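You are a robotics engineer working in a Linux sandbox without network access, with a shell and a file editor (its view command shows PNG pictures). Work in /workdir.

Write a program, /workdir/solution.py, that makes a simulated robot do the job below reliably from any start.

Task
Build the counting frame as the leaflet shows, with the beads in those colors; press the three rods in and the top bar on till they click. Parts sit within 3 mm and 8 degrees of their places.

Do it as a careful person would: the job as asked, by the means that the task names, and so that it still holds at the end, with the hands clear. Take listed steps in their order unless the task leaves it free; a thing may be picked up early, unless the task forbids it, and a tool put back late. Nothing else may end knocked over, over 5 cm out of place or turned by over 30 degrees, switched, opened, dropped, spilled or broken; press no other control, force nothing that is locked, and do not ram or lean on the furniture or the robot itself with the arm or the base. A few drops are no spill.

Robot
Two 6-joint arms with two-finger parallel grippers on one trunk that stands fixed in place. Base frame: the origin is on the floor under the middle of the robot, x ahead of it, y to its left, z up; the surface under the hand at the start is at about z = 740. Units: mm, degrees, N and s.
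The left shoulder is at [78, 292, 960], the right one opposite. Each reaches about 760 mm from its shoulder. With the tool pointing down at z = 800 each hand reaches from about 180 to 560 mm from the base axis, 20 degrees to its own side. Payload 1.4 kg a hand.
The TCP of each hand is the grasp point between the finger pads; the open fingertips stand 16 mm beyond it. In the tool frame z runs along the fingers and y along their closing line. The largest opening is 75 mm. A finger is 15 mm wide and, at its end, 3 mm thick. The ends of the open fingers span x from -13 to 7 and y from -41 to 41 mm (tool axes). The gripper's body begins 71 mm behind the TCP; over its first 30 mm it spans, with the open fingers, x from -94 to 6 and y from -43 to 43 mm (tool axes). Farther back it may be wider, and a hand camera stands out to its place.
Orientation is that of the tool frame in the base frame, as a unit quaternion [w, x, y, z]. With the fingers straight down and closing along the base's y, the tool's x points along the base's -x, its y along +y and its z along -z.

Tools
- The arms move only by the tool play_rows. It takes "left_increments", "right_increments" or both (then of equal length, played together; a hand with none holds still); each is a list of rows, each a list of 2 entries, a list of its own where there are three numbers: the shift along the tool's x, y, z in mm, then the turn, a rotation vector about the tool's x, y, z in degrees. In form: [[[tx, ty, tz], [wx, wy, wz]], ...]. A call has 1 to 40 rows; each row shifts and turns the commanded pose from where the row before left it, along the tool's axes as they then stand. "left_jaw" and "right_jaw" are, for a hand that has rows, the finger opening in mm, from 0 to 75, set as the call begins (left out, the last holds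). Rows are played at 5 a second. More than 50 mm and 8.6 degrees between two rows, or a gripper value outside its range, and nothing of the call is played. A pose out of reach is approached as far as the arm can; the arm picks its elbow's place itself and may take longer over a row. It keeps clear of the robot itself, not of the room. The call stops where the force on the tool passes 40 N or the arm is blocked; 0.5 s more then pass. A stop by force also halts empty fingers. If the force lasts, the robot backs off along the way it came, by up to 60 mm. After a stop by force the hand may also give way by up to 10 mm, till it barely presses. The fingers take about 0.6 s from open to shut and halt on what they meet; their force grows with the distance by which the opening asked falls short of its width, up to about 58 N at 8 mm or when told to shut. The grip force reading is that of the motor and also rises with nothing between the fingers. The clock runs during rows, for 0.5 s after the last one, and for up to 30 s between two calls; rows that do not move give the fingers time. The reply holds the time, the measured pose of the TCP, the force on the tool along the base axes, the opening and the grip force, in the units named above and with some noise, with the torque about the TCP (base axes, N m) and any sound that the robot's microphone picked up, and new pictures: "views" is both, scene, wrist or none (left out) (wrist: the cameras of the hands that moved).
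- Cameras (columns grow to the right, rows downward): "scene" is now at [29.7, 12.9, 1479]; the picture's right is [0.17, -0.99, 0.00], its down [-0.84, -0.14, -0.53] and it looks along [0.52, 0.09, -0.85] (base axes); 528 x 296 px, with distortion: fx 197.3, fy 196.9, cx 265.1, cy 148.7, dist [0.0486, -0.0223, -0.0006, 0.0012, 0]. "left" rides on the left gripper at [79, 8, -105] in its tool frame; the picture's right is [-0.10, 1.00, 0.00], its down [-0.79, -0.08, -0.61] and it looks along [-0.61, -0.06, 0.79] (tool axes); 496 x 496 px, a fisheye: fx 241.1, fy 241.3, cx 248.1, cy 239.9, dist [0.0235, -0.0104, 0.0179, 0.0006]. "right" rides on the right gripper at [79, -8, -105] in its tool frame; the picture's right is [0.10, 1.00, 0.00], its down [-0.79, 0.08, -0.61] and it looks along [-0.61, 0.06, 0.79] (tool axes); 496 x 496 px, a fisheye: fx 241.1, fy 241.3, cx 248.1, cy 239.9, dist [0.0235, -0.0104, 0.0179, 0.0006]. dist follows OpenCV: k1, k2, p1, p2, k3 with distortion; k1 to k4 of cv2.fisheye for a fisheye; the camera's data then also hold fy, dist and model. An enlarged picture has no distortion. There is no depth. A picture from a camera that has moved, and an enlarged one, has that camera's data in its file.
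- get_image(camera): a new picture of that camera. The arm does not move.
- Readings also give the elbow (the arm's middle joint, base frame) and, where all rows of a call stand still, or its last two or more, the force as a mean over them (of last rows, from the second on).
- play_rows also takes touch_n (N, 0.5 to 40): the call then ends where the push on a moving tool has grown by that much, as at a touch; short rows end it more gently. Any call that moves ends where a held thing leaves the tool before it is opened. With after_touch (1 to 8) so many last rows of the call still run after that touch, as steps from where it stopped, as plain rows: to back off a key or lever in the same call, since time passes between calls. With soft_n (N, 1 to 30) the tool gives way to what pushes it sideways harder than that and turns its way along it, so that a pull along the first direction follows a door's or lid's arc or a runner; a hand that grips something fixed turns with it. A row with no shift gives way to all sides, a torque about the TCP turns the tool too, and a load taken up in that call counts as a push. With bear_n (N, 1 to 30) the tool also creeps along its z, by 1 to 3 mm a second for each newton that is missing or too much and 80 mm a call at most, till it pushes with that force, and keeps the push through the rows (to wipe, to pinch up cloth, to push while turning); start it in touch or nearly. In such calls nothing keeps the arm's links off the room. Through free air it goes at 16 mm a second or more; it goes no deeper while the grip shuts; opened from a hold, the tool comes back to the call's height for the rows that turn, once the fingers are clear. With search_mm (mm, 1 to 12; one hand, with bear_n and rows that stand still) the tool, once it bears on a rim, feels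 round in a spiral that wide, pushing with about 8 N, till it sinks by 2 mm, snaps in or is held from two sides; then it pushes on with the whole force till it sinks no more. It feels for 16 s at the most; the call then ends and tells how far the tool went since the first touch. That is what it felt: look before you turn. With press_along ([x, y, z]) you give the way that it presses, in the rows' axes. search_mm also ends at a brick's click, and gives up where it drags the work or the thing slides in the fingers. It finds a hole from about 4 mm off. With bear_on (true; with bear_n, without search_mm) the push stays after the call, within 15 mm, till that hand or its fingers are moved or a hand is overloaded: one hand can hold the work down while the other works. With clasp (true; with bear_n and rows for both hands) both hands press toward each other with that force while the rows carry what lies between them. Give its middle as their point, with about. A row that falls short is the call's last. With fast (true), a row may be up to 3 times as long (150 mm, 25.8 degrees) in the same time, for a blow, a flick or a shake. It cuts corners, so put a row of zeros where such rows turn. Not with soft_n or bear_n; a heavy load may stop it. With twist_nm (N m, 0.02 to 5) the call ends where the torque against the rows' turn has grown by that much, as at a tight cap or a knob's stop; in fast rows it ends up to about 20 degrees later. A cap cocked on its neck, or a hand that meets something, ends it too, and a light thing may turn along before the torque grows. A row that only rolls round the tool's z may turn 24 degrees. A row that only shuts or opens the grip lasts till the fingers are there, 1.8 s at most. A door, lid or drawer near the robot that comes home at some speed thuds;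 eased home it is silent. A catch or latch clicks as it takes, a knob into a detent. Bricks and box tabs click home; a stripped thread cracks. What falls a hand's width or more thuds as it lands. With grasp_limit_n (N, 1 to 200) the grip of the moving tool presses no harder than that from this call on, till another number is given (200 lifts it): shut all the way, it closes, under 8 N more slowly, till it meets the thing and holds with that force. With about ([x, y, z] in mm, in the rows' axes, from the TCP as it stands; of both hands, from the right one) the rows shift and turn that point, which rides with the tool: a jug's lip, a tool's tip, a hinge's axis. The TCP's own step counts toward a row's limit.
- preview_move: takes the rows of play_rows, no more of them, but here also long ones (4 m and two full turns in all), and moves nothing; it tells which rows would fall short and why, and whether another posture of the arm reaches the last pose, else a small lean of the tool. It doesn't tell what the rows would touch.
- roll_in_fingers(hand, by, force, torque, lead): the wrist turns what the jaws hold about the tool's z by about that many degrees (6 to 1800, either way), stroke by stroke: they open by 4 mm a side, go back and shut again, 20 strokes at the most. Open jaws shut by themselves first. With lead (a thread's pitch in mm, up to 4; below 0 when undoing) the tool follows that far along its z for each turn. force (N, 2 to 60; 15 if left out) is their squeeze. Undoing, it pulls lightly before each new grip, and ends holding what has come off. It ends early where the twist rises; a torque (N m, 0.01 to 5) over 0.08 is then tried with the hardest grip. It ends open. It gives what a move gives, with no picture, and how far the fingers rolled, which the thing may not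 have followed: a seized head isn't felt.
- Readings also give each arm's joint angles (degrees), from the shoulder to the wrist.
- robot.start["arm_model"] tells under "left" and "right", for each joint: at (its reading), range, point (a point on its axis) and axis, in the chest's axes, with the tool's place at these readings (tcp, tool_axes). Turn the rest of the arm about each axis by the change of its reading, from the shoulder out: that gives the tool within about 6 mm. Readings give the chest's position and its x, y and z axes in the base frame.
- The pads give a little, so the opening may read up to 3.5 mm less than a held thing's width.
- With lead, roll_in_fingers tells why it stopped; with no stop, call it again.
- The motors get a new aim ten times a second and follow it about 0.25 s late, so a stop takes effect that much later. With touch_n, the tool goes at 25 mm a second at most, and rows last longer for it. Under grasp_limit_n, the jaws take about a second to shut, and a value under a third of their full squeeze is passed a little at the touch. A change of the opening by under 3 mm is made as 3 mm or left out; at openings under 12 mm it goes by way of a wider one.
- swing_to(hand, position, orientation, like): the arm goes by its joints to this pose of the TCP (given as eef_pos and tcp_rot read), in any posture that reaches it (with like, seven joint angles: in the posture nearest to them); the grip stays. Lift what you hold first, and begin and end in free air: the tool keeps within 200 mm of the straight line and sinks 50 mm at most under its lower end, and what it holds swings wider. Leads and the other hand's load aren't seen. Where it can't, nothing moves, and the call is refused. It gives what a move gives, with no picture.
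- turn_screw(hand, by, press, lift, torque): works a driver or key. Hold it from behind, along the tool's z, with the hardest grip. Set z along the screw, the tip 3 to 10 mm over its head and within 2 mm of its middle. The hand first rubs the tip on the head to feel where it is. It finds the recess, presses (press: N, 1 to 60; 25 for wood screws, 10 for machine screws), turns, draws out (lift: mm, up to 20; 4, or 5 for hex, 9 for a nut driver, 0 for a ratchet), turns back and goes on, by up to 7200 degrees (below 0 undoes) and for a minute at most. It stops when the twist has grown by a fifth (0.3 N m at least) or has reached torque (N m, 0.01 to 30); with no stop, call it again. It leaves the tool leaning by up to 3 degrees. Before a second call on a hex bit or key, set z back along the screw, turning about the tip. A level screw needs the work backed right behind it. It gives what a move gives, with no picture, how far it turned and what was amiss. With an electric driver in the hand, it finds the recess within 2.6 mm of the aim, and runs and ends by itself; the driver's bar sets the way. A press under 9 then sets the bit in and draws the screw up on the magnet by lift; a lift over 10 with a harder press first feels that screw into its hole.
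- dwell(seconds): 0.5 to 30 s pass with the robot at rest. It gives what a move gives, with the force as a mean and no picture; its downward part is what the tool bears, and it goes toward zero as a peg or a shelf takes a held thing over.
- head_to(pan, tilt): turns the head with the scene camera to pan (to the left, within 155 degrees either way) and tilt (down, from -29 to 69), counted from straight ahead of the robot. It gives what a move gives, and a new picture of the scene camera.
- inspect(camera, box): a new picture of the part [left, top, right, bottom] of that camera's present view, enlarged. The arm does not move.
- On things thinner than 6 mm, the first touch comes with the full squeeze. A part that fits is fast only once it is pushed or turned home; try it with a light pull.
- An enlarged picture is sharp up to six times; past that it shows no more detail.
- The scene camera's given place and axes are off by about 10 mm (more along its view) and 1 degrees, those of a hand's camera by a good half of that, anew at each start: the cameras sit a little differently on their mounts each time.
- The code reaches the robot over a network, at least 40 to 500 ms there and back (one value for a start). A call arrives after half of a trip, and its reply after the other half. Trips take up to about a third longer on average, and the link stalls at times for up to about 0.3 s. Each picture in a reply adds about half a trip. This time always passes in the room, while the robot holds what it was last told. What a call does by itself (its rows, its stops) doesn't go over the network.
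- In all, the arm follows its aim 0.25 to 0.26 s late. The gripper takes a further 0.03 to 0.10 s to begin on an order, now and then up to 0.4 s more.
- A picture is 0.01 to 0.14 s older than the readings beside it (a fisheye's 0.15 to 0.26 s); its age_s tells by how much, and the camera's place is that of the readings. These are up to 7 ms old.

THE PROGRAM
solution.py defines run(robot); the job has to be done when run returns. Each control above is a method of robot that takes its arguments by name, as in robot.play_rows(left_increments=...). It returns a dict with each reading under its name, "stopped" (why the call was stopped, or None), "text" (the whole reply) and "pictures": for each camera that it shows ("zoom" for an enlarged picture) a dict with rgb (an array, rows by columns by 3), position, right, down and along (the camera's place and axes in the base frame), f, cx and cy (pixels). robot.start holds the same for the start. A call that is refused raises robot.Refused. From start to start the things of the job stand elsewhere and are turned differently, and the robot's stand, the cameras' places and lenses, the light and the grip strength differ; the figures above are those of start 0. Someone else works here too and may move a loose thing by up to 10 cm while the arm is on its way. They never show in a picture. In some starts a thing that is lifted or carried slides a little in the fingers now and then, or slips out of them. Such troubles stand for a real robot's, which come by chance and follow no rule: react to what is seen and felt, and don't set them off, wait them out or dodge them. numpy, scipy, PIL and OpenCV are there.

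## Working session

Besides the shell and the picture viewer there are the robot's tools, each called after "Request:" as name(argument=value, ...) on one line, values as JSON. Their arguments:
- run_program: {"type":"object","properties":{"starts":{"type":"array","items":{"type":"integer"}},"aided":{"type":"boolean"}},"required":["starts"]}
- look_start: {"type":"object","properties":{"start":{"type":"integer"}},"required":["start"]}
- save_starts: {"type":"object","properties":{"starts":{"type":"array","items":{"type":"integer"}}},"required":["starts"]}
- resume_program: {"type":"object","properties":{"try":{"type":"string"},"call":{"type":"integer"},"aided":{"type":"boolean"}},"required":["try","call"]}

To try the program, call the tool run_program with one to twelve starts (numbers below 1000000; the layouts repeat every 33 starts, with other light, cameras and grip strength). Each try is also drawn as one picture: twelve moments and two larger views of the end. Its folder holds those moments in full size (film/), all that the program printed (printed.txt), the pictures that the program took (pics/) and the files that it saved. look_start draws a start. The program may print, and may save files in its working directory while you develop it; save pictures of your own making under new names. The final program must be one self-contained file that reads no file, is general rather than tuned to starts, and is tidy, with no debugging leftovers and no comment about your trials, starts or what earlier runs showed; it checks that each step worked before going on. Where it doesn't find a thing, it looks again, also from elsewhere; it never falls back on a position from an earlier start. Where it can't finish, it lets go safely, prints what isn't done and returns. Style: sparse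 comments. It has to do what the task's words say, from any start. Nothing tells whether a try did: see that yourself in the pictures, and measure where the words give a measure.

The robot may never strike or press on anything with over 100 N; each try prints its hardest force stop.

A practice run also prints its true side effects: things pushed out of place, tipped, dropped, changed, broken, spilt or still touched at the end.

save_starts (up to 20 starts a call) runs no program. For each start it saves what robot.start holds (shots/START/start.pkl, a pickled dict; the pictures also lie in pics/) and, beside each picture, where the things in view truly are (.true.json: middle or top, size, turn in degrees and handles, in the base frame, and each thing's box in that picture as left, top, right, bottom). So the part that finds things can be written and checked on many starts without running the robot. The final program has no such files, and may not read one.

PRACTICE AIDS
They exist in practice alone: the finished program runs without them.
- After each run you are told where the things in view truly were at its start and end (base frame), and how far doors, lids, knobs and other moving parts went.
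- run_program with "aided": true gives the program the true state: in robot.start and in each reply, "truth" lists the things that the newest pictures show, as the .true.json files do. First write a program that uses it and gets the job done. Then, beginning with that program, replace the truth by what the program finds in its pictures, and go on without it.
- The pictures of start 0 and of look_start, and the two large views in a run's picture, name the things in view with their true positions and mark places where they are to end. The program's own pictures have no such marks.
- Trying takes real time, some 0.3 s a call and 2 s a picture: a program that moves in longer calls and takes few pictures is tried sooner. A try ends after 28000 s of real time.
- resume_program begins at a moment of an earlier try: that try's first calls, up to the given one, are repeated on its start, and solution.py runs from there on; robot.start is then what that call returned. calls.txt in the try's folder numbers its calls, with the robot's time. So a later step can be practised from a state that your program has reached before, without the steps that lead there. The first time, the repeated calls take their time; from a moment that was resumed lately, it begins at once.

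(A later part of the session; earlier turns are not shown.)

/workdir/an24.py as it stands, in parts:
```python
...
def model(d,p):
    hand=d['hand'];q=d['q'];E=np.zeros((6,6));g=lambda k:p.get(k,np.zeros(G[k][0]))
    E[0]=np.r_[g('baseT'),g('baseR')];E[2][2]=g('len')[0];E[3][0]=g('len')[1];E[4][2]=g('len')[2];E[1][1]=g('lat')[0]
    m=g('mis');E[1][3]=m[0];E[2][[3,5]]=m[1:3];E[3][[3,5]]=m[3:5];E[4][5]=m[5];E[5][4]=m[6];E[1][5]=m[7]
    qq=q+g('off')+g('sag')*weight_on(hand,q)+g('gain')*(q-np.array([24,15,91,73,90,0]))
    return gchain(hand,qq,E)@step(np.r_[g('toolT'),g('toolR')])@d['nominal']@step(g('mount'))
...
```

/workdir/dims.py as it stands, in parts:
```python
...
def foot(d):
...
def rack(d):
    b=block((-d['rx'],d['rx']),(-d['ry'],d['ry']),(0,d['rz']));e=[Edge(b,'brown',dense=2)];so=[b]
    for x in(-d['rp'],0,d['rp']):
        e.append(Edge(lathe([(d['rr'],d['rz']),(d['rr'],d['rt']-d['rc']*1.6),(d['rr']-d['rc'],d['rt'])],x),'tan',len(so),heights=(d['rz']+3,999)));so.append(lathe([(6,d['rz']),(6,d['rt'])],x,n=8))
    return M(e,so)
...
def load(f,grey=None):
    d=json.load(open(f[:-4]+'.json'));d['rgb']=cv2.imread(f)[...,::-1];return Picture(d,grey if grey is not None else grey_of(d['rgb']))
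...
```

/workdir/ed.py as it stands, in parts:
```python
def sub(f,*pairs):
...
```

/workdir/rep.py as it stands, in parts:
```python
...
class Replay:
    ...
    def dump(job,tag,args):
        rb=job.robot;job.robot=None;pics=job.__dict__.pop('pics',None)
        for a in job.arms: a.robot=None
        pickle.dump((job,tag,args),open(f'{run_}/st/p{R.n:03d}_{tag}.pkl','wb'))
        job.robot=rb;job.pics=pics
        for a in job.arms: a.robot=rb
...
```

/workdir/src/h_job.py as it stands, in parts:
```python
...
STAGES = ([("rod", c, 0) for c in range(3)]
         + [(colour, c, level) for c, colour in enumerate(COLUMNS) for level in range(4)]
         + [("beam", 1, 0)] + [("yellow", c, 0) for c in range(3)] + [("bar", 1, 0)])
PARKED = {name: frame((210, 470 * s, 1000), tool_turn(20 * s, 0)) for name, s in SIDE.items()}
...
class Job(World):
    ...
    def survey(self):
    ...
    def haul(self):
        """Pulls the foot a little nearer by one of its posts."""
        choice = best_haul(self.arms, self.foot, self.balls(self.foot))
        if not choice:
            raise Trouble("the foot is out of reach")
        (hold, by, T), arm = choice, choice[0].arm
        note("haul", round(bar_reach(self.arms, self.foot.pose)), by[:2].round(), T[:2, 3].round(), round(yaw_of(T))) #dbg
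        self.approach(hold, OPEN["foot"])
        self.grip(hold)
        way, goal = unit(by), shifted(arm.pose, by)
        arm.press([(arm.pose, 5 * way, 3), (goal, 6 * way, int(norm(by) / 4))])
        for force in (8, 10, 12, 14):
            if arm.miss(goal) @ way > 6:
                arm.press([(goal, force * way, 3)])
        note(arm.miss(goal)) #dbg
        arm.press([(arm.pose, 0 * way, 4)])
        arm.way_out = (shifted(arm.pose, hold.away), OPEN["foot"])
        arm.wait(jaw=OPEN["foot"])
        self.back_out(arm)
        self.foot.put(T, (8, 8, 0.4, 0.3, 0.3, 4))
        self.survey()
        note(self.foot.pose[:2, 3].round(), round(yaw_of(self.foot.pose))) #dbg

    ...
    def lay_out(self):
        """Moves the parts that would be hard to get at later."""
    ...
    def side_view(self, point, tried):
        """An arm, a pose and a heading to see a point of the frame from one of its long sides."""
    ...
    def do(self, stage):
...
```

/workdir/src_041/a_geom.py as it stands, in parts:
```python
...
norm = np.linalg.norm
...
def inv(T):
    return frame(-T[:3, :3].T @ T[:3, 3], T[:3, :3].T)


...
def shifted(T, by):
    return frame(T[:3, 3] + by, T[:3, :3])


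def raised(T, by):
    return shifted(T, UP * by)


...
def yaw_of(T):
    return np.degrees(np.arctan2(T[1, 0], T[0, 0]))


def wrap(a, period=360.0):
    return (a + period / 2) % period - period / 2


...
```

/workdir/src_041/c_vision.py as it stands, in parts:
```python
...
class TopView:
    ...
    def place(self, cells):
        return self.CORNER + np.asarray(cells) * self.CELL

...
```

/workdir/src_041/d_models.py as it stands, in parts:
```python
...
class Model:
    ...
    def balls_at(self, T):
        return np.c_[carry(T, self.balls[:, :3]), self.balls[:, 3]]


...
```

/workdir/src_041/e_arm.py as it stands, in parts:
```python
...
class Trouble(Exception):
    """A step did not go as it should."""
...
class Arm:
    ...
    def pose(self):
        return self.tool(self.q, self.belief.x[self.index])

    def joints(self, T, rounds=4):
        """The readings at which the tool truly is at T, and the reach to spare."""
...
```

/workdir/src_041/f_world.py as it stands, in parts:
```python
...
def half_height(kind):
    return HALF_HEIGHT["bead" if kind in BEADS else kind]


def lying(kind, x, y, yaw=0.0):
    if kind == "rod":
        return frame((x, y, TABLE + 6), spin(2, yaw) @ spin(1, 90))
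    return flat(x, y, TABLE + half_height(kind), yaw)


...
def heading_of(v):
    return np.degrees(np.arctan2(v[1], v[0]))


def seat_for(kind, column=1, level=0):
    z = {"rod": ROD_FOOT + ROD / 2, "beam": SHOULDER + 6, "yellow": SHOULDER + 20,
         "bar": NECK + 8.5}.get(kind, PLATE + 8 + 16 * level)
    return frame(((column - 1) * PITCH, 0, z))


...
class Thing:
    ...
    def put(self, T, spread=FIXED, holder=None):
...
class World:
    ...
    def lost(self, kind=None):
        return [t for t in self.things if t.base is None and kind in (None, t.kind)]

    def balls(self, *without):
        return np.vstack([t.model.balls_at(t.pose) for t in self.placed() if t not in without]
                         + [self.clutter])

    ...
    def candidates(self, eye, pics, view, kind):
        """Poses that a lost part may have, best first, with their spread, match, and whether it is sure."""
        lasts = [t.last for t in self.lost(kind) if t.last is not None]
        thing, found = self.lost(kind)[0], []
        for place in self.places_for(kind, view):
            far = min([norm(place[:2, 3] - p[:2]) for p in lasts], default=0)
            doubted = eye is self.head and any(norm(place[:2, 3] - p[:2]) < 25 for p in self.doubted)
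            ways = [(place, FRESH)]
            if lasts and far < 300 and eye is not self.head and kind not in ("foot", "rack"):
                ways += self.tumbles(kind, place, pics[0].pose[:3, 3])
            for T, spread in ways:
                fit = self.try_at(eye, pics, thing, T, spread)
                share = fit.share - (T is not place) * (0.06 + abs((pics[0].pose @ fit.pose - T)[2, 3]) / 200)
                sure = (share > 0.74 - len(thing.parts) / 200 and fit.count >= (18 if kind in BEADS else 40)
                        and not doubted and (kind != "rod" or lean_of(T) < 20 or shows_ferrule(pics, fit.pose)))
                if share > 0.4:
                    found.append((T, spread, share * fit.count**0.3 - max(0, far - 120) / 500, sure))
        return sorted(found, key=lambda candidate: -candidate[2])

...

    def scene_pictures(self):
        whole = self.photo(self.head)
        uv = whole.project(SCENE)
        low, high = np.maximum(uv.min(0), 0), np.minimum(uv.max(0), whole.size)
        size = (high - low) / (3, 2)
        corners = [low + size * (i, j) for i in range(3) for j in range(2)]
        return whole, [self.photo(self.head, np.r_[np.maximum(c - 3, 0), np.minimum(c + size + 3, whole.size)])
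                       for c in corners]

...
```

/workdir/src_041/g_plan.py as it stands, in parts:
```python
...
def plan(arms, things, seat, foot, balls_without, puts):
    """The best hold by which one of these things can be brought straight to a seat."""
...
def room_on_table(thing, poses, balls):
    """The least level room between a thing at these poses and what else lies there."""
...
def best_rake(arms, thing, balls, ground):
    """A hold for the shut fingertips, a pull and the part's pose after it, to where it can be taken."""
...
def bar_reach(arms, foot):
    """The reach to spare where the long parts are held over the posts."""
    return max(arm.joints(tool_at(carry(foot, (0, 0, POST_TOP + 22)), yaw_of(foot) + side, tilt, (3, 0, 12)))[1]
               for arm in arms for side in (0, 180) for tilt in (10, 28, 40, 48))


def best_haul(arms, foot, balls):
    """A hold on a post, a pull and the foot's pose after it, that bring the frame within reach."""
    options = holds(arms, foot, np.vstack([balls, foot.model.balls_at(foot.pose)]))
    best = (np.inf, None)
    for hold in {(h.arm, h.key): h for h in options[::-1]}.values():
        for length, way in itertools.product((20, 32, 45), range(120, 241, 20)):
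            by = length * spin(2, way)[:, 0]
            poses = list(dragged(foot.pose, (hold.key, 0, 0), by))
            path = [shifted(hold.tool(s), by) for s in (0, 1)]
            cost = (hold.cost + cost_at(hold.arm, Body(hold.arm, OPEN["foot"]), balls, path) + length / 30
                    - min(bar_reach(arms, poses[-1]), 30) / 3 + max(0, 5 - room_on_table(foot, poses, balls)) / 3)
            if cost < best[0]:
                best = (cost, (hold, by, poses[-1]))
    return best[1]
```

```bash
cd /workdir; cat dry.py; echo ------; cat surv.py; echo -----; cat pl2.py; for d in runs/*; do if [ -f $d/pics/011_zoom.png ]; then n=${d##*start}; echo "$((n%33)) $d"; fi; done | sort -n | awk '{a[$1]=$2} END {for (k=0;k<33;k++) printf "%s:%s ", k, a[k]}'
```

```text
# dry.py RUN [x y yaw]... : plans all steps from the first fetch state
exec(open('off.py').read())
import copy
def dry(run,place=None):
    f=sorted(glob.glob(f'runs/{run}/st/*_fetch.pkl'))[0];job=pickle.load(open(f,'rb'))[0]
    if place is not None:
        job.foot.put(flat(place[0],place[1],TABLE,place[2]))
        fb=job.foot.model.balls_at(job.foot.pose)
    out=[f'reach {bar_reach(job.arms,job.foot.pose):.0f}']
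    for st in STEPS:
        kind,seat=st[0],seat_for(*st)
        loose=[t for t in job.things if t.kind==kind and t.base is not None and t not in job.fitted.values()]
        c,h=plan(job.arms,loose,seat,job.foot.pose,job.balls,{})
        if h:
            t=h.thing;job.busy=h.arm;p=best_put(h.arm,t,h.G,seat,job.foot.pose,job.balls(t))
            out.append(f'{kind[:2]}:{h.arm.name[0].upper()}{h.key}c{c:.0f}'.replace(' ','')+('' if kind=='rod' else f'^{p[2]:.0f}'))
        else:
            t=loose[0];r=None
            for t in loose:
                options = holds(job.arms, t, job.balls(t))
                for hold in list({(h.arm, h.key): h for h in options[::-1]}.values())[::-1][:6]:
                    r=job.lay_for(hold.arm,t,hold.G,seat)
                    if r is not None: break
                if r is not None: break
            out.append(f'{kind[:2]}:'+('relay' if r is not None else 'NONE'))
        job.fitted[st]=t;t.put(seat,holder=job.foot)
        a,T,yaw=job.side_view(raised(job.foot.pose@seat,half_height(kind))[:3,3],[])
        if a is not job.busy: out.append('view:'+(a.name if a else 'NONE'))
    print(run,place,*out,flush=True)
if __name__=='__main__':
    a=list(map(float,sys.argv[2:]))
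    for p in [a[i:i+3] for i in range(0,len(a),3)] or [None]: dry(sys.argv[1],p)
------
# surv.py run... : repeats the first survey with the current src; prints what is missing and where the bar was found
exec(open('off.py').read())
def note(*a): pass
for run in sys.argv[1:]:
    job,_=state('runs/'+run,0,'survey');job.park_both=lambda:None
    job.survey()
    bar=[t for t in job.things if t.kind=='bar'][0]
    n=int(run.split('start')[1])
    try: tr=[t['centre'] for t in truth(n) if 'bar' in t['name']]
    except Exception: tr=[]
    print(run,[t.kind for t in job.lost()],None if bar.base is None else bar.pose[:3,3].round(),tr[:1],flush=True)
-----
from pl import *
names='tipL midL rootL tipR midR rootR palm motor wrist stalk cam'.split()
for n in map(int,sys.argv[1:]):
    w=world(n)
    for t in w.placed():
        if t.shape!='bead' or t.pose[0,3]<560: continue
        B=w.balls(t)
        if holds(w.arms,t,B): continue
        res=[]
        for a in w.arms:
            body=Body(a,44)
            for yaw in range(-90,91,3):
                for tilt in range(20,53,2):
                    T=table_grasp(t.pose[:3,3],yaw,tilt)
                    if solve(a.name,T)[1]<1: continue
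                    out=(B[:,:3]-T[:3,3])@(T[:3,:3]@body.normals.T)+body.offsets
                    d=np.maximum.reduceat(out,body.starts,1)-B[:,3:]
                    res.append((round(d.min(),1),a.name,yaw,tilt,names[d.min(0).argmin()],carry(inv(w.foot.pose),B[d.min(1).argmin(),:3]).round().tolist()))
        print(n,t.kind,carry(inv(w.foot.pose),t.pose[:3,3])[:2].round(),len(res),max(res) if res else None,flush=True)
0:runs/042_start198 1:runs/042_start199 2: 3:runs/042_start201 4:runs/040_start169 5:runs/042_start203 6:runs/040_start171 7:runs/040_start172 8:runs/042_start206 9:runs/042_start207 10:runs/040_start175 11:runs/040_start176 12:runs/040_start177 13:runs/040_start178 14:runs/040_start179 15:runs/041_start180 16:runs/041_start181 17:runs/041_start182 18: 19:runs/041_start184 20:runs/041_start185 21:runs/041_start186 22:runs/041_start187 23:runs/041_start188 24:runs/041_start189 25:runs/041_start190 26:runs/041_start191 27:runs/042_start192 28:runs/042_start193 29:runs/042_start194 30:runs/042_start195 31:runs/036_start262 32:runs/042_start197 
```

```bash
cd /workdir; sed -n '/^class Arm/,$p' src/e_arm.py; sed -n '/^class Head/,/^class Arm/p' src/e_arm.py | head -40; cat pl.py | head -40
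```

```text
class Arm:
    """One arm. Its poses are true ones: the readings put right by what the camera has shown."""

    def __init__(self, name, robot, belief):
        self.name, self.robot, self.belief = name, robot, belief
        self.index = belief.add(ERROR_SPREAD)
        belief.x[self.index] = ERROR_MEAN
        self.expect_true_ahead()
        self.nominal = inv(pose_read(robot.start, name)) @ camera_read(robot.start["pictures"][name])
        self.command = self.q = solve(name, pose_read(robot.start, name))[0]
        self.grey = self.held = self.goal = self.strain = self.way_out = None
        self.clicks = self.tries = 0
        self.lag, self.slack, self.trail = np.zeros(6), np.zeros(6), []
        self.take_in(robot.start)

    def expect_true_ahead(self):
        """The readings of the TCP are nearly true straight ahead of the shoulder."""
        for reach, z in ((300, 800), (440, 880)):
            T = frame((reach, 300 * SIDE[self.name], z), DOWN)
            q, x = solve(self.name, T)[0], self.belief.x[self.index]
            J = [(self.tool(q, x + 0.01 * e) - self.tool(q, x))[:3, 3] / 0.01 for e in np.eye(len(x))]
            self.belief.update(self.index, np.transpose(J) / 2, (T - self.tool(q, x))[:3, 3] / 2)

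    def take_in(self, reply):
        """Takes the readings, less the backlash that the way here has taken up."""
        q = solve(self.name, pose_read(reply, self.name))[0]
        trail = np.array([self.q + self.slack] + (self.trail or [q]))
        trail += np.outer(np.linspace(0, 1, len(trail)), q - trail[-1])
        for change in np.diff(trail, axis=0):
            self.slack = np.clip(self.slack + change, -BACKLASH, BACKLASH)
        self.belief.forget(self.index[REST], WOBBLE, np.exp(-norm(q - self.slack - self.q) / 25))
        self.q, self.reply, self.trail = q - self.slack, reply, []
        self.gap = max(reply[self.name + "_gripper_width"], 0.0)

    def tool(self, q, x):
        return chain(self.name, q + misreading(self.name, q, x))[0] @ step(x[REST])

    def camera(self, read, x):
        q = solve(self.name, read @ inv(self.nominal))[0] - self.slack
        return self.tool(q, x) @ self.mount(x)

    def mount(self, x):
        return self.nominal @ step(x[MOUNT])

    @property
    def pose(self):
        return self.tool(self.q, self.belief.x[self.index])

    def joints(self, T, rounds=4):
        """The readings at which the tool truly is at T, and the reach to spare."""
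        x = self.belief.x[self.index]
        true, spare = solve(self.name, T @ inv(step(x[REST])))
        q = true
        for _ in range(rounds if spare > -10 else 0):
            q = true - misreading(self.name, np.maximum(q, (-180, -180, KINK + 4, -180, 4, -180)), x)
        return q, min(spare, 4 * min((q - LIMITS[:, 0]).min() - 2, (LIMITS[:, 1] - q).min() - 2),
                      spare + 4 * min(min(q[2], true[2]) - KINK - 8, 0))

    def band(self, q):
        """How far the command leads each joint as it moves."""
        return BACKLASH + FRICTION[0] + FRICTION[1] * np.abs(mechanics(self.name, q)[2])

    def rows_through(self, qs, bends=None):
        """Rows through these readings, each led by the lag that friction will cause."""
        if self.strain is None:
            self.goal = self.q
        last, rows = chain(self.name, self.command)[0], []
        for i, q in enumerate(qs):
            band = self.band(q)
            self.lag = np.clip(self.lag + 4 * (q - self.goal), -band, band)
            self.goal, self.strain = q, None if bends is None else bends[i]
            self.command = q + self.lag + (0 if bends is None else bends[i])
            self.trail.append(q)
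            aim = chain(self.name, self.command)[0]
            size = step_of(inv(last) @ aim)
            n = int(max(norm(size[:3]) / 48, norm(size[3:]) / 8.3)) + 1
            for T in [between(last, aim, (k + 1) / n) for k in range(n)]:
                v = step_of(inv(last) @ T)
                rows.append([v[:3].tolist(), v[3:].tolist()])
                last = T
        return rows

    def go(self, qs, jaw=None, free=False):
        """Moves through these readings; what it misses by corrects the idea of the commanded pose."""
        self.play(self.rows_through(qs) + [STILL] * (3 if free else 1), jaw)
        short, band = self.goal - self.q, self.band(self.goal)
        gross = free * (short - np.clip(short, -band - 0.2, band + 0.2))
        fine = (short - gross) * (np.abs(self.lag) > band - 0.02)
        size = norm(mechanics(self.name, self.q)[1][:3] @ fine)
        self.command = self.command - gross - 0.35 * fine / max(1, size / 5)

    def press(self, stages, about=(0, 0, 0)):
        """Goes through stages of pose, force at a point of the tool, and rows to get there."""
        q = self.q if self.strain is None else self.goal
        bend, qs, bends = np.zeros(6) if self.strain is None else self.strain, [], []
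        for T, force, rows in stages:
            q1 = self.joints(T)[0]
            bend1 = bending(self.name, q1, np.array(force, float), about)
            qs += list(np.linspace(q, q1, rows + 1)[1:])
            bends += list(np.linspace(bend, bend1, rows + 1)[1:])
            q, bend = q1, bend1
        self.play(self.rows_through(qs, bends))

    def play(self, rows, jaw=None):
        options = {} if jaw is None else {self.name + "_jaw": float(np.clip(jaw, 0, 75))}
        for i in range(0, len(rows), 40):
            reply = self.robot.play_rows(**{self.name + "_increments": rows[i:i + 40]}, **options)
            self.clicks += any(sound in str(reply.get("heard")) for sound in ("click", "snap"))
            why = reply["stopped"] or next((v for key, v in reply.items() if "out of reach" in key), None)
            if why:
                self.trail = []
                self.take_in(reply)
                self.command, self.lag, self.strain = self.q, np.zeros(6), None
                raise Trouble(f"the {self.name} arm stopped: {why}")
        self.take_in(reply)

    def wait(self, rows=3, jaw=None):
        self.play([STILL] * rows, jaw)

    def line(self, T, pace=12.0):
        """Goes straight to T by so many mm a row."""
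        start = self.pose
        size = step_of(inv(start) @ T)
        n = int(max(norm(size[:3]) / pace, norm(size[3:]) / 4)) + 1
        self.go([self.joints(between(start, T, s))[0] for s in [*np.arange(1, n) / n, 1 - 0.25 / n, 1]])

    def bearing(self):
        """The upward force on the tool, as a mean at rest."""
        self.wait(4)
        return self.reply[self.name + "_force"][2]

    def grips(self, thing):
        return -4.5 < self.gap - WIDTH[thing.shape] < 2.5

    def miss(self, T, about=(0, 0, 0)):
        return carry(T, about) - carry(self.pose, about)


class Head:
    name, held, grey = "scene", None, None

    def __init__(self, belief):
        self.belief, self.index = belief, belief.add([7, 7, 14, 0.8, 0.8, 0.8])

    def camera(self, read, x):
        return read @ step(x)


class Arm:
from off import *
import os
def world(n):
    run=(glob.glob(f'runs/008_start{n}') or [None])[0]
    if run:
        f=f'tmp/w{n}.pkl'
        r=Fake(run);w=World(r)
        if not os.path.exists(f):
            whole,pics=w.scene_pictures();w.find(w.head,pics,[t for t in w.things if t.kind!='rod']);w.map_clutter(whole)
            pickle.dump(([t.own for t in w.things],w.clutter),open(f,'wb'))
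        P,w.clutter=pickle.load(open(f,'rb'))
        for t,T in zip(w.things,P):
            if t.kind!='rod': t.put(T)
        return w
    class R: start=pickle.load(open(f'shots/{n}/start.pkl','rb'))
    w=World(R)
    for t in truth(n):
        k=t['name'].split()[0].replace('counting','foot')
        for u in w.things:
            if u.kind==k and u.base is None: u.put(lying(k,*t['centre'][:2],t['yaw']));break
    w.rack.put(lying('rack',*(w.foot.pose[:2,3]+(55,-197)),-90))
    return w
STEPS=[('rod',c,0) for c in range(3)]+[(k,c,l) for c,k in enumerate(COLUMNS) for l in range(4)]+[('beam',1,0)]+[('yellow',c,0) for c in range(3)]+[('bar',1,0)]
if __name__=='__main__':
  for n in map(int,sys.argv[1:]):
    w=world(n);t0=time.time();out=[]
    early={t:len(holds(w.arms,t,w.balls(t))) for t in w.placed() if t.shape=='bead'}
    for k,c,l in STEPS:
        seat=seat_for(k,c,l);ts=[t for t in w.things if t.kind==k and t.base is not None and t.holder is not w.foot]
        if not ts: continue
        cost,h=plan(w.arms,ts,seat,w.foot.pose,w.balls)
        t=h.thing if h else ts[0]
        if h: out.append(f'{k[0]}{h.arm.name[0].upper()}{h.key}:{cost:.0f}'.replace(' ',''))
        else: out.append(f'[{k} {t.pose[:2,3].round()} holds {len(holds(w.arms,t,w.balls(t)))} early {early.get(t)}]')
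        t.put(seat,holder=w.foot)
    print(n,round(time.time()-t0),*out,flush=True)
```

```bash
cd /workdir; sed -n 2010,2150p solution.py
```

```text
            off = carry(thing.pose, point) - carry(self.foot.pose @ seat, point)
            return off[2] if norm(off[:2]) < 9 else top

        self.travel(arm, aim(top + 14))
        arm.way_out = (aim(top + 14), gap)
        (self.plug if thing.kind == "rod" else self.thread)(arm, aim, height, top, choice)
        arm.way_out = (backed(arm.pose) if thing.kind == "rod" else aim(top + 14), gap)
        arm.wait(jaw=gap)
        arm.held, self.fitted[stage] = None, thing
        thing.put(seat, holder=self.foot)
        self.back_out(arm)

    def press_home(self, arm, clicks):
        """Presses the held part down ever harder, till more than so many clicks were heard."""
        T, about = arm.pose, arm.held.own[:3, 3]
        for force, rocking in PRESSES:
            if arm.clicks > clicks or norm(arm.miss(T, about)) > 6 + 0.8 * force:
                break
            cone = circle(rocking, -force, n=6)[[*range(6), 0]] if rocking else []
            arm.press([(T, push, 2) for push in cone] + [(T, -force * UP, 4)], about)
        arm.press([(T, 0 * UP, 6)], about)
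        return arm.clicks > clicks

    def lower(self, arm, aim, height, top, level):
        """Lowers the held part to a level, and nudges it off any ledge that it catches on."""
        about = arm.held.own[:3, 3]
        arm.line(aim(level), 4 if level >= top - 16 else 8)
        ledge = min(top, height() + (height() - level) / 3)
        for push in NUDGES:
            if height() < level + 7.5:
                break
            way = unit(arm.miss(aim(ledge), about) * (1, 1, 0))
            arm.press([(aim(ledge - 3), push * way - 2 * UP, 4)], about)
            if height() < ledge - 4:
                arm.line(aim(level), 4)
        if height() > level + 5:
            arm.line(aim(level - 2), 4)
        return height() < max(level + 5, (top - 15) * (arm.held.shape == "bead"))

    def look_past(self, arm, over):
        """Looks at the load and the frame below it; again from aside if a long part may hide the frame."""
        thing = arm.held
        try:
            return self.look(arm, thing, self.foot, closely=raised(thing.pose, -15)[:3, 3])
        except Trouble:
            body = Body(arm, arm.gap, thing, thing.own)
            views = [over() @ frame((0, y * SIDE[arm.name], z)) for y in (-35, 50) for z in (0, -15)]
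            views = [T for T in views if cost_at(arm, body, self.balls(), [T]) < np.inf]
            if thing.shape == "bead" or not views:
                raise
        self.travel(arm, views[0])
        self.look(arm, thing, self.foot)
        arm.line(over(), 8)
        return 0.0

    def thread(self, arm, aim, height, top, release):
        """Lowers a bead or a bar over the tips and down to where it is let go."""
        thing, clicks = arm.held, arm.clicks
        for _ in range(4):
            for _ in range(3):
                off = self.look_past(arm, lambda: aim(top + 14))
                arm.line(aim(top + 7), 5)
                if off < 1.5:
                    break
            self.settle(arm, aim(top + 7), 1.0)
            levels = sorted({max(top - 16, release), release}, reverse=True)
            if (all(self.lower(arm, aim, height, top, level) for level in levels)
                    and (thing.kind != "bar" or self.press_home(arm, clicks))):
                return
            arm.line(aim(top + 14), 8)
            thing.loosen(IN_HAND)
        raise Trouble(f"the {thing.kind} part doesn't go on")

    def plug(self, arm, aim, height, top, lean):
        """Sets a rod's leaning end on the rim of its hole, slides it in, rights it and presses."""
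        rod, lean, clicks, touched = arm.held, np.array(lean), arm.clicks, None
        way, hole = unit(lean), carry(inv(self.foot.pose) @ aim(top) @ rod.own, ROD_END)

        def look(*things):
            return self.look(arm, *things, self.foot, closely=carry(rod.pose, ROD_END + 10 * UP))

        for dither in (0, 0, 1.5, -1.5, 3, -3):
            side = dither * np.cross(UP, way)
            start = side - 5 * way
            for _ in range(3):
                arm.line(aim(top + 10, lean, start), 6)
                if look(rod) < 2:
                    break
            if touched is not None:
                rod.pin(ROD_END, touched, hole + UP * lean_of(inv(touched) @ rod.own) / 10, [2], 3)
            end = carry(rod.own, ROD_END)
            arm.line(aim(top + 4, lean, start), 3)
            self.settle(arm, aim(top + 4, lean, start), 1.2, end)
            idle = arm.bearing()
            arm.press([(aim(top, lean, start), 0 * UP, 3), (aim(top - 1, lean, start), -1.5 * UP, 2)], end)
            for push, down in SWEEP:
                arm.press([(aim(top - 1, lean, side), push * way - down * UP, 3)], end)
                past = arm.miss(aim(top), end) @ way < -3 - push
                if past or push > 1.5 and arm.bearing() - idle < 3.3:
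                    break
            if not past:
                arm.press([(aim(top - 3), 1.5 * way - 3 * UP, 8), (aim(top - 6), -3 * UP, 3)], end)
            if height() < top - 3 and not past:
                arm.press([(aim(2), -3 * UP, 4)], end)
                sunk = top - height() - GIVE * (arm.bearing() - idle)
                if sunk > 4:
                    look()
                    rod.loosen((0, 0, 0, 0.3, 3, 0))
                    rod.pin(ROD_END + 4 * UP, inv(arm.pose) @ self.foot.pose, hole, [0, 1], 8)
                    arm.press([(aim(2), -3 * UP, 4)], end)
                    if height() < top - 5 and self.press_home(arm, clicks):
                        return
            look()
            touched = inv(arm.pose) @ self.foot.pose
            arm.line(raised(arm.pose, top + 12 - height()), 4)
            rod.loosen((0.5, 0, 1, 0.3, 2.5, 0))
        raise Trouble("a rod doesn't go into its hole")

    def side_view(self, point, tried):
        """An arm, a pose and a heading to see a point of the frame from one of its long sides."""
        balls, best = self.balls(), (np.inf, None, None, None)
        for arm in self.arms:
            body = Body(arm, max(arm.gap, 30), arm.held, arm.held and arm.held.own)
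            for side, off, away, up in itertools.product((90, -90), range(-60, 61, 10), (60, 90), (35, 60, 100)):
                yaw = yaw_of(self.foot.pose) + side + off
                cost = ((abs(off) + away + up) / 20 + 6 * (arm is not self.busy)
                        + 10 * sum(abs(wrap(yaw - other)) < 25 for other in tried))
                if cost < best[0]:
                    T = frame(point + spin(2, yaw) @ (-away, 0, up), tool_turn(yaw, 46))
                    best = min(best, (cost + cost_at(arm, body, balls, [T]), arm, T, yaw), key=lambda view: view[0])
        return best[1:]

    def is_seated(self, stage):
        """Looks at a seat, from several places if need be."""
        kind, seat, tried = stage[0], seat_for(*stage), []
        for _ in range(3):
            point = raised(self.foot.pose @ seat, half_height(kind))[:3, 3]
            arm, T, yaw = self.side_view(point, tried)
            if not arm:
                raise Trouble("the frame can't be seen from its side")
            self.travel(arm, T, None if arm.held else max(arm.gap, 30))
```

```bash
cd /workdir
mkdir -p tmp/W; cat > mkw.py <<'E'
exec(open('off.py').read())
def note(*a): pass
runs={}
for d in sorted(glob.glob('runs/*')):
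    if os.path.exists(d+'/pics/011_zoom.png'): runs[int(d.split('start')[1])%33]=d
class F(Fake):
    def __init__(s,run):
        s.n=0;s.start=pickle.load(open('shots/0/start.pkl','rb'))
        s.files=sorted(glob.glob(run+'/pics/*.png'),key=lambda f:int(f.split('/')[-1].split('_')[0]))[4:]
for n in sorted(runs)[int(sys.argv[1])::2]:
    job=Job(F(runs[n]));job.park_both=lambda:None
    for a in job.arms: a.q=a.command=a.joints(PARKED[a.name])[0]
    job.survey();del job.park_both
    job.robot=None
    for a in job.arms: a.robot=None;a.reply=None
    pickle.dump(job,open(f'tmp/W/{n}.pkl','wb'))
    print(n,[t.kind for t in job.lost()],job.foot.base is not None and (job.foot.pose[:2,3].round(),round(yaw_of(job.foot.pose))),job.rack.base is not None and job.rack.pose[:2,3].round(),flush=True)
E
export OMP_NUM_THREADS=1 OPENBLAS_NUM_THREADS=1; (python3 mkw.py 0 > tmp/w0.txt 2>&1 &  python3 mkw.py 1 > tmp/w1.txt 2>&1; wait); cat tmp/w0.txt tmp/w1.txt | sort -n
```

```text
0 [] (array([561., -17.]), -84) [ 629. -213.]
1 [] (array([544., -59.]), -90) [ 571. -240.]
3 [] (array([513., 135.]), -99) [ 510. -203.]
4 [] (array([ 559., -202.]), -93) [ 636. -391.]
5 [] (array([536., -12.]), -84) [ 617. -233.]
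6 [] (array([ 519., -114.]), -91) [ 572. -310.]
7 [] (array([ 473., -212.]), -96) [ 525. -406.]
8 [] (array([ 565., -112.]), -91) [ 615. -308.]
9 [] (array([ 556., -106.]), 112) [ 574. -295.]
10 ['yellow'] (array([ 507., -109.]), -91) [ 585. -280.]
11 [] (array([517., -71.]), -91) [ 582. -303.]
12 [] (array([463., -89.]), -94) [ 511. -309.]
13 [] (array([ 495., -106.]), -95) [ 528. -302.]
14 [] (array([529., -71.]), -89) [ 587. -299.]
15 [] (array([474., -85.]), -103) [ 523. -306.]
16 [] (array([470., -58.]), -90) [ 525. -254.]
17 [] (array([544., -57.]), 90) [ 616. -253.]
19 [] (array([ 450., -145.]), -95) [ 515. -347.]
20 [] (array([509., -67.]), -84) [ 577. -244.]
21 [] (array([562., -62.]), -94) [ 627. -245.]
22 [] (array([ 507., -128.]), -93) [ 585. -313.]
23 ['blue'] (array([ 489., -130.]), -92) [ 514. -350.]
24 [] (array([462.,   6.]), -84) [ 526. -191.]
25 [] (array([519., -54.]), -103) [ 575. -243.]
26 ['yellow'] (array([570., -15.]), 166) [ 585. -189.]
27 [] (array([553.,  30.]), 166) [ 576. -247.]
28 [] (array([475., -47.]), -97) [ 526. -251.]
29 [] (array([580., 121.]), -89) [ 573. -249.]
30 [] (array([496., -13.]), -90) [ 572. -209.]
31 [] (array([ 483., -151.]), -88) [ 562. -353.]
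32 [] (array([555., -83.]), -135) [ 577. -291.]
```

```bash
cd /workdir; cat > dry2.py <<'E'
# dry2.py : plans the whole job offline with one thing shifted
exec(open('off.py').read())
def note(*a): pass
class Dry(Job):
    def search(s,found): pass
    def survey(s): pass
    def take(s,hold):
        hold.thing.put(inv(hold.G),holder=hold.arm);hold.arm.held=hold.thing;hold.arm.tries=0
    def lay_down(s,arm,T):
        t=arm.held;t.put(lying(t.kind,*T[:2,3],heading_of(T[:3,2*(t.kind=='rod')])));arm.held=None;s.out.append('relay-'+t.kind)
    def rake(s,things):
        for t in things:
            c=t.kind!='rod' and best_rake(s.arms,t,s.balls(t),s.ground)
            if c: t.put(c[2]);s.out.append('rake-'+t.kind);return True
        return False
    def haul(s,*a):
        c=best_haul(s.arms,s.foot,s.balls(s.foot),*a)
        if not c: raise Trouble('the foot is out of reach')
        s.foot.put(c[2]);s.out.append('haul%s'%c[1][:2].round())
    def mount(s,arm,stage):
        t=arm.held;arm.held=None;s.fitted[stage]=t;t.put(seat_for(*stage),holder=s.foot)
    def is_seated(s,stage):
        if not s.side_view(raised(s.foot.pose@seat_for(*stage),half_height(stage[0]))[:3,3],[])[0]: raise Trouble('no side view')
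        return True
    def doubt(s,t): pass
def load(n):
    j=pickle.load(open(f'tmp/W/{n}.pkl','rb'));j.__class__=Dry;j.out=[];return j
def shift(j,t,by):
    T=shifted(t.pose,(*by,0))
    if room_on_table(t,[T],j.balls(t))<-3 or norm(j.ground-T[:2,3],axis=1).min()>40: return False
    t.put(T);return True
def go(j,stages=STAGES):
    try:
        j.lay_out()
        for st in stages:
            if [t for t in j.things if t.kind==st[0] and t.base is not None and t not in j.fitted.values()]: j.do(st)
    except Trouble as e: j.out.append(f'FAIL({len(j.fitted)}) {e}')
if __name__=='__main__':
    ns=sorted(int(f.split('/')[-1][:-4]) for f in glob.glob('tmp/W/*.pkl'))
    ns=[29,3]+[n for n in ns if n not in(29,3)]
    for n in ns[int(sys.argv[1])::2]:
        rng=np.random.default_rng(n);k=0
        for _ in range(200):
            a=rng.uniform(0,2*np.pi);by=rng.uniform(35,100)*np.array([np.cos(a),np.sin(a)])
            j=load(n);p0=j.foot.pose
            if shift(j,j.foot,by):
                t0=time.time();go(j);k+=1
                print(n,by.round(),j.foot.pose[:2,3].round(),round(wrap(yaw_of(j.foot.pose)-yaw_of(p0))),f'{time.time()-t0:.0f}s',*j.out,flush=True)
                if k==4: break
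E
export OMP_NUM_THREADS=1 OPENBLAS_NUM_THREADS=1; nohup python3 dry2.py 0 > tmp/d0.txt 2>&1 &
export OMP_NUM_THREADS=1 OPENBLAS_NUM_THREADS=1; cd /workdir; nohup python3 dry2.py 1 > tmp/d1.txt 2>&1 &
sleep 420; cat /workdir/tmp/d0.txt /workdir/tmp/d1.txt
```

```text
29 [25. 26.] [583. 134.] 15 41s haul[-42. -15.] relay-red
29 [-32. -35.] [548.  86.] 0 37s
29 [ 34. -52.] [589.  71.] 15 40s haul[-45.   0.]
29 [ 6. 52.] [570. 163.] 10 44s haul[-30. -11.] FAIL(0) no rod part is within reach
0 [35.  9.] [572.  11.] 13 75s haul[-42.  15.] rake-yellow
0 [ 14. -32.] [553. -34.] -14 46s haul[-42.  15.]
0 [ 23. -29.] [561. -46.] -15 46s haul[-45.   0.]
0 [ -6. -46.] [539. -52.] -10 48s haul[-30.  11.] relay-beam
3 [43. 26.] [539. 159.] 11 49s haul[-32.   0.]
3 [-45.   6.] [468. 141.] 0 49s
3 [-29.  29.] [484. 164.] 0 57s
3 [ 30. -29.] [527. 115.] 10 58s haul[-30.  11.]
1 [-35. -11.] [509. -70.] 0 60s rake-beam
1 [15. 50.] [545. -30.] -8 62s haul[-25. -21.] relay-yellow
1 [-38.  10.] [506. -49.] 0 64s rake-beam
```

```bash
cd /workdir; while pgrep -f "python3 dry2.py [01]" >/dev/null; do sleep 10; done; cat tmp/d0.txt tmp/d1.txt | wc -l; grep -h FAIL tmp/d0.txt tmp/d1.txt; grep -h -A12 Traceback tmp/d0.txt tmp/d1.txt
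```

```text
15
29 [ 6. 52.] [570. 163.] 10 44s haul[-30. -11.] FAIL(0) no rod part is within reach
```

```bash
cd /workdir; ps aux | grep -a "dry2" | head; cat tmp/d0.txt tmp/d1.txt | wc -l; grep -h FAIL tmp/d0.txt tmp/d1.txt
```

```text
agent     5286  0.0  0.0   4320  2644 ?        S    00:16   0:00 grep -a dry2
30
29 [ 6. 52.] [570. 163.] 10 44s haul[-30. -11.] FAIL(0) no rod part is within reach
7 [47.  4.] [ 521. -208.] 0 248s rake-green relay-green rake-yellow rake-yellow rake-yellow FAIL(18) no yellow part is within reach
```

```bash
cd /workdir; while kill -0 5124 2>/dev/null || kill -0 5125 2>/dev/null; do sleep 10; done; cat tmp/d0.txt tmp/d1.txt | wc -l; grep -h FAIL tmp/d0.txt tmp/d1.txt; grep -h -A12 Traceback tmp/d0.txt tmp/d1.txt
```

```text
Still running in the background as job /tmp/bash_jobs.1000/1b43abea1036 (pid 5303).
```

```bash
cd /workdir; cat tmp/d0.txt tmp/d1.txt | wc -l; grep -h FAIL tmp/d0.txt tmp/d1.txt
```

```text
98
29 [ 6. 52.] [570. 163.] 10 44s haul[-30. -11.] FAIL(0) no rod part is within reach
21 [49. -2.] [586. -68.] -15 72s haul[-45.   0.] FAIL(14) no green part is within reach
7 [47.  4.] [ 521. -208.] 0 248s rake-green relay-green rake-yellow rake-yellow rake-yellow FAIL(18) no yellow part is within reach
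24 [ 35. -13.] [497.  -7.] 0 61s FAIL(19) no bar part is within reach
```

```bash
cd /workdir; cat tmp/d0.txt tmp/d1.txt | wc -l; grep -h FAIL tmp/d0.txt tmp/d1.txt; tail -n 3 tmp/d0.txt tmp/d1.txt
```

```text
114
29 [ 6. 52.] [570. 163.] 10 44s haul[-30. -11.] FAIL(0) no rod part is within reach
21 [49. -2.] [586. -68.] -15 72s haul[-45.   0.] FAIL(14) no green part is within reach
7 [47.  4.] [ 521. -208.] 0 248s rake-green relay-green rake-yellow rake-yellow rake-yellow FAIL(18) no yellow part is within reach
24 [ 35. -13.] [497.  -7.] 0 61s FAIL(19) no bar part is within reach
==> tmp/d0.txt <==
25 [36. 34.] [555. -20.] 0 57s relay-green
27 [-18. -52.] [535. -22.] 0 49s
27 [-38.  27.] [515.  57.] 0 50s

==> tmp/d1.txt <==
31 [-17. -34.] [ 466. -185.] 0 69s rake-beam
31 [44. 15.] [ 527. -137.] 0 75s relay-yellow
31 [-12.  53.] [471. -98.] 0 59s
```

```bash
cd /workdir; cat > dry3.py <<'E'
# dry3.py : at each stage the part about to be taken is shifted; can it still be fetched?
src=open('dry2.py').read().split("if __name__")[0];exec(src)
import copy
os.makedirs('tmp/F',exist_ok=True)
ns=sorted(int(f.split('/')[-1][:-4]) for f in glob.glob('tmp/W/*.pkl'))
for n in ns[int(sys.argv[1])::2]:
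    rng=np.random.default_rng(n);j=load(n);j.lay_out();count=0;t0=time.time();extra=[]
    for k,st in enumerate(STAGES):
        loose=[t for t in j.things if t.kind==st[0] and t.base is not None and t not in j.fitted.values()]
        if not loose: continue
        before=pickle.dumps(j)
        try: j.do(st)
        except Trouble as e: print(n,'BASE FAIL',k,e,flush=True);break
        if st[0]=='rod': continue
        i=j.things.index(j.fitted[st]);done=0
        for _ in range(60):
            a=rng.uniform(0,2*np.pi);by=rng.uniform(30,100)*np.array([np.cos(a),np.sin(a)])
            c=pickle.loads(before);c.out=[]
            if shift(c,c.things[i],by):
                p=c.things[i].pose[:3,3];blob=pickle.dumps(c);count+=1;done+=1
                for t in c.things:
                    if t.kind==st[0] and t is not c.things[i] and t not in c.fitted.values(): c.fitted[id(t)]=t
                try: c.do(st);extra+=c.out
                except Trouble as e:
                    open(f'tmp/F/{n}_{k}_{done}.pkl','wb').write(blob)
                    print(n,'FAIL',k,done,st[0],by.round(),p[:2].round(),'from foot',(p-c.foot.pose[:3,3])[:2].round(),*c.out,flush=True)
                if done==(4 if st[0] in('beam','bar') else 2): break
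    print(n,'done',count,f'{time.time()-t0:.0f}s',len(extra),flush=True)
E
while kill -0 5124 2>/dev/null || kill -0 5125 2>/dev/null; do sleep 5; done; cat tmp/d0.txt tmp/d1.txt | wc -l; grep -h FAIL tmp/d0.txt tmp/d1.txt
export OMP_NUM_THREADS=1 OPENBLAS_NUM_THREADS=1; (python3 dry3.py 0 > tmp/e0.txt 2>&1 & python3 dry3.py 1 > tmp/e1.txt 2>&1; wait); cat tmp/e0.txt tmp/e1.txt
```

```text
124
29 [ 6. 52.] [570. 163.] 10 44s haul[-30. -11.] FAIL(0) no rod part is within reach
21 [49. -2.] [586. -68.] -15 72s haul[-45.   0.] FAIL(14) no green part is within reach
7 [47.  4.] [ 521. -208.] 0 248s rake-green relay-green rake-yellow rake-yellow rake-yellow FAIL(18) no yellow part is within reach
24 [ 35. -13.] [497.  -7.] 0 61s FAIL(19) no bar part is within reach
Still running in the background as job /tmp/bash_jobs.1000/f86d5a5ff92b (pid 6305).
```

```bash
cd /workdir; cat tmp/e0.txt tmp/e1.txt
```

```text
0 FAIL 18 1 yellow [-34.  50.] [648. -24.] from foot [ 97. -35.]
0 done 38 99s 1
3 done 38 90s 0
5 done 38 82s 0
7 FAIL 15 2 beam [-36. -17.] [ 190. -300.] from foot [-284.  -89.]
7 FAIL 15 3 beam [-40. -14.] [ 186. -297.] from foot [-287.  -86.]
7 done 38 105s 1
9 done 38 73s 0
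11 done 38 72s 0
1 done 38 235s 2
4 FAIL 18 2 yellow [-72.  -0.] [ 633. -312.] from foot [  74. -110.]
4 done 38 205s 5
6 done 38 80s 0
```

```bash
cd /workdir; for i in $(seq 55); do [ -f /tmp/bash_jobs.1000/f86d5a5ff92b/rc ] && break; sleep 10; done; cat tmp/e0.txt tmp/e1.txt | grep -c done;  cat tmp/e0.txt tmp/e1.txt | grep -v done
```

```text
31
0 FAIL 18 1 yellow [-34.  50.] [648. -24.] from foot [ 97. -35.]
7 FAIL 15 2 beam [-36. -17.] [ 190. -300.] from foot [-284.  -89.]
7 FAIL 15 3 beam [-40. -14.] [ 186. -297.] from foot [-287.  -86.]
13 FAIL 19 1 bar [-47. -10.] [202.  87.] from foot [-293.  194.]
13 FAIL 19 2 bar [-35. -40.] [214.  57.] from foot [-281.  163.]
24 FAIL 19 1 bar [-40.  -6.] [524.  19.] from foot [61. 13.]
32 FAIL 6 2 red [91. 27.] [ 736. -260.] from foot [ 181. -177.]
4 FAIL 18 2 yellow [-72.  -0.] [ 633. -312.] from foot [  74. -110.]
10 FAIL 13 2 green [-68.  -8.] [ 573. -200.] from foot [ 66. -91.]
12 FAIL 19 4 bar [-16. -44.] [ 213. -226.] from foot [-250. -136.]
31 FAIL 19 2 bar [62. 59.] [ 414. -115.] from foot [-69.  37.]
```

```bash
cd /workdir; cat ed.py; cat > tmp/p1.py <<'E'
import sys; sys.path.insert(0,'.')
from ed import sub
sub('src/g_plan.py',
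('''def best_haul(arms, foot, balls):
    """A hold on a post, a pull and the foot's pose after it, that bring the frame within reach."""
''','''def best_haul(arms, foot, balls, drawback):
    """A hold on a post, a pull and the foot's pose after it, which is to have little drawback."""
'''),
('''itertools.product((20, 32, 45), range(120, 241, 20)):''','''itertools.product((20, 32, 45), range(100, 261, 20)):'''),
('''                    - min(bar_reach(arms, poses[-1]), 30) / 3 + max(0, 5 - room_on_table(foot, poses, balls)) / 3)
            if cost < best[0]:
                best = (cost, (hold, by, poses[-1]))
''','''                    + max(0, 5 - room_on_table(foot, poses, balls)) / 3)
            if cost < best[0]:
                best = min(best, (cost + drawback(poses[-1]), (hold, by, poses[-1])), key=lambda haul: haul[0])
'''))
E
python3 tmp/p1.py; grep -n "def haul" -A22 src/h_job.py; grep -n "def find_foot" -A42 src/h_job.py
```

```text
def sub(f,*pairs):
    f={'a':'a_geom','c':'c_vision','d':'d_models','e':'e_arm','f':'f_world','g':'g_plan','h':'h_job'}.get(f,f);f=f if '.' in f else f'/workdir/src/{f}.py'
    s=open(f).read()
    for a,b in pairs:
        if isinstance(a,tuple): i=s.index(a[0]);j=s.index(a[1],i);s=s[:i]+b+s[j:]
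        else:
            assert s.count(a)==1,(s.count(a),a);s=s.replace(a,b)
    open(f,'w').write(s)
289:    def haul(self):
290-        """Pulls the foot a little nearer by one of its posts."""
291-        choice = best_haul(self.arms, self.foot, self.balls(self.foot))
292-        if not choice:
293-            raise Trouble("the foot is out of reach")
294-        (hold, by, T), arm = choice, choice[0].arm
295-        note("haul", round(bar_reach(self.arms, self.foot.pose)), by[:2].round(), T[:2, 3].round(), round(yaw_of(T))) #dbg
296-        self.approach(hold, OPEN["foot"])
297-        self.grip(hold)
298-        way, goal = unit(by), shifted(arm.pose, by)
299-        arm.press([(arm.pose, 5 * way, 3), (goal, 6 * way, int(norm(by) / 4))])
300-        for force in (8, 10, 12, 14):
301-            if arm.miss(goal) @ way > 6:
302-                arm.press([(goal, force * way, 3)])
303-        note(arm.miss(goal)) #dbg
304-        arm.press([(arm.pose, 0 * way, 4)])
305-        arm.way_out = (shifted(arm.pose, hold.away), OPEN["foot"])
306-        arm.wait(jaw=OPEN["foot"])
307-        self.back_out(arm)
308-        self.foot.put(T, (8, 8, 0.4, 0.3, 0.3, 4))
309-        self.survey()
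310-        note(self.foot.pose[:2, 3].round(), round(yaw_of(self.foot.pose))) #dbg
311-
332:    def find_foot(self):
333-        """Makes sure that the foot's place is known, and within reach."""
334-        for _ in range(6):
335-            self.search(lambda: self.foot.base is not None)
336-            if self.foot.base is None:
337-                raise Trouble("the foot can't be found")
338-            if bar_reach(self.arms, self.foot.pose) > (4 if self.fitted else 10):
339-                return
340-            self.empty_hands()
341-            self.haul()
342-
343-    def fetch(self, kind, seat):
344-        """Returns an arm that holds such a part in a way that can bring it to the seat."""
345-        for arm in self.arms:
346-            if arm.held and (arm.held.kind != kind or arm.tries >= 2 or self.put_for(arm, seat)[0] == np.inf):
347-                self.put_away(arm)
348-            if arm.held:
349-                return arm
350-
351-        def loose():
352-            return [t for t in self.things if t.kind == kind and t.base is not None
353-                    and t not in self.fitted.values() and (t.holder or t).base is not None]
354-
355-        for _ in range(6):
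356-            self.search(loose)
357-            hold = plan(self.arms, loose(), seat, self.foot.pose, self.balls, {})[1]
358-            if hold:
359-                self.take(hold)
360-                return hold.arm
361-            if not (self.relay(loose(), seat) or self.rake(loose())):
362-                break
363-        if not loose():
364-            raise Trouble(f"a {kind} part can't be found")
365-        for thing in loose():
366-            self.doubt(thing)
367-        raise Trouble(f"no {kind} part is within reach")
368-
369-    def put_away(self, arm):
370-        T = self.lay_for(arm, arm.held, inv(arm.held.own))
371-        if T is None:
372-            raise Trouble(f"there is no place to lay the {arm.held.kind} part down")
373-        self.lay_down(arm, T)
374-
```

```bash
cd /workdir; cat > tmp/p2.py <<'E'
import sys; sys.path.insert(0,'.')
from ed import sub
sub('g',('range(100, 261, 20)','range(120, 241, 20)'))
sub('f',
('''            doubted = eye is self.head and any(norm(place[:2, 3] - p[:2]) < 25 for p in self.doubted)
''','''            doubted = eye is self.head and self.was_doubted(place)
'''),
('''    def scene_pictures(self):
''','''    def was_doubted(self, T):
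        return any(norm(T[:2, 3] - p[:2]) < 25 for p in self.doubted)

    def scene_pictures(self):
'''))
sub('h',
('''    def haul(self):
        """Pulls the foot a little nearer by one of its posts."""
        choice = best_haul(self.arms, self.foot, self.balls(self.foot))
        if not choice:
            raise Trouble("the foot is out of reach")
''','''    def haul(self, drawback):
        """Pulls the foot a little by one of its posts, if it can."""
        choice = best_haul(self.arms, self.foot, self.balls(self.foot), drawback)
        if not choice:
            return False
'''),
('''round(yaw_of(self.foot.pose))) #dbg

''','''round(yaw_of(self.foot.pose))) #dbg
        return True

    def make_way(self, things, seat):
        """Pulls the foot to where one of these things, if it surely is there, can be brought to its seat."""
        sure = [t for t in things if t.holder or self.was_doubted(t.pose)]

        def drawback(T):
            def balls(thing):
                return np.vstack([self.balls(thing, self.foot), self.foot.model.balls_at(T)])

            return plan(self.arms, sure, seat, T, balls, {})[0] if bar_reach(self.arms, T) > 10 else np.inf

        return sure and self.haul(drawback)

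'''),
('''            self.haul()
''','''            if not self.haul(lambda T: max(0, 30 - bar_reach(self.arms, T)) / 3):
                raise Trouble("the foot is out of reach")
'''),
('''self.rake(loose())):
                break
        if not loose''','''self.rake(loose()) or self.make_way(loose(), seat)):
                break
        if not loose'''))
s=open('dry2.py').read()
s=s.replace("if not c: raise Trouble('the foot is out of reach')","if not c: return False").replace("s.out.append('haul%s'%c[1][:2].round())","s.out.append('haul%s'%c[1][:2].round());return True").replace("    def doubt(s,t): pass","    def doubt(s,t): pass\n    def was_doubted(s,T): return True")
open('dry2.py','w').write(s)
E
python3 tmp/p2.py; cat > dry4.py <<'E'
# dry4.py : the cases in which the planner got stuck
src=open('dry2.py').read().split("if __name__")[0];exec(src)
if sys.argv[1]=='0':
    for n,by in ((29,(6,52)),(29,(0,75)),(29,(-10,95)),(3,(20,60)),(3,(10,95)),(21,(49,-2)),(24,(35,-13)),(7,(47,4))):
        j=load(n);j.foot.put(shifted(j.foot.pose,(*by,0)));t0=time.time();go(j);print(n,by,f'{time.time()-t0:.0f}s',*j.out,flush=True)
else:
    for f in sorted(glob.glob('tmp/F/*.pkl')):
        c=pickle.load(open(f,'rb'));k=int(f.split('_')[1]);t0=time.time()
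        try:
            for st in STAGES[k:]:
                if st[0]==STAGES[k][0]: c.do(st)
        except Trouble as e: c.out.append(f'FAIL {e}')
        print(f,f'{time.time()-t0:.0f}s',*c.out,flush=True)
E
export OMP_NUM_THREADS=1 OPENBLAS_NUM_THREADS=1; (python3 dry4.py 0 > tmp/f0.txt 2>&1 & python3 dry4.py 1 > tmp/f1.txt 2>&1; wait); cat tmp/f0.txt tmp/f1.txt
```

```text
Still running in the background as job /tmp/bash_jobs.1000/c74a43e508ac (pid 7298).
```

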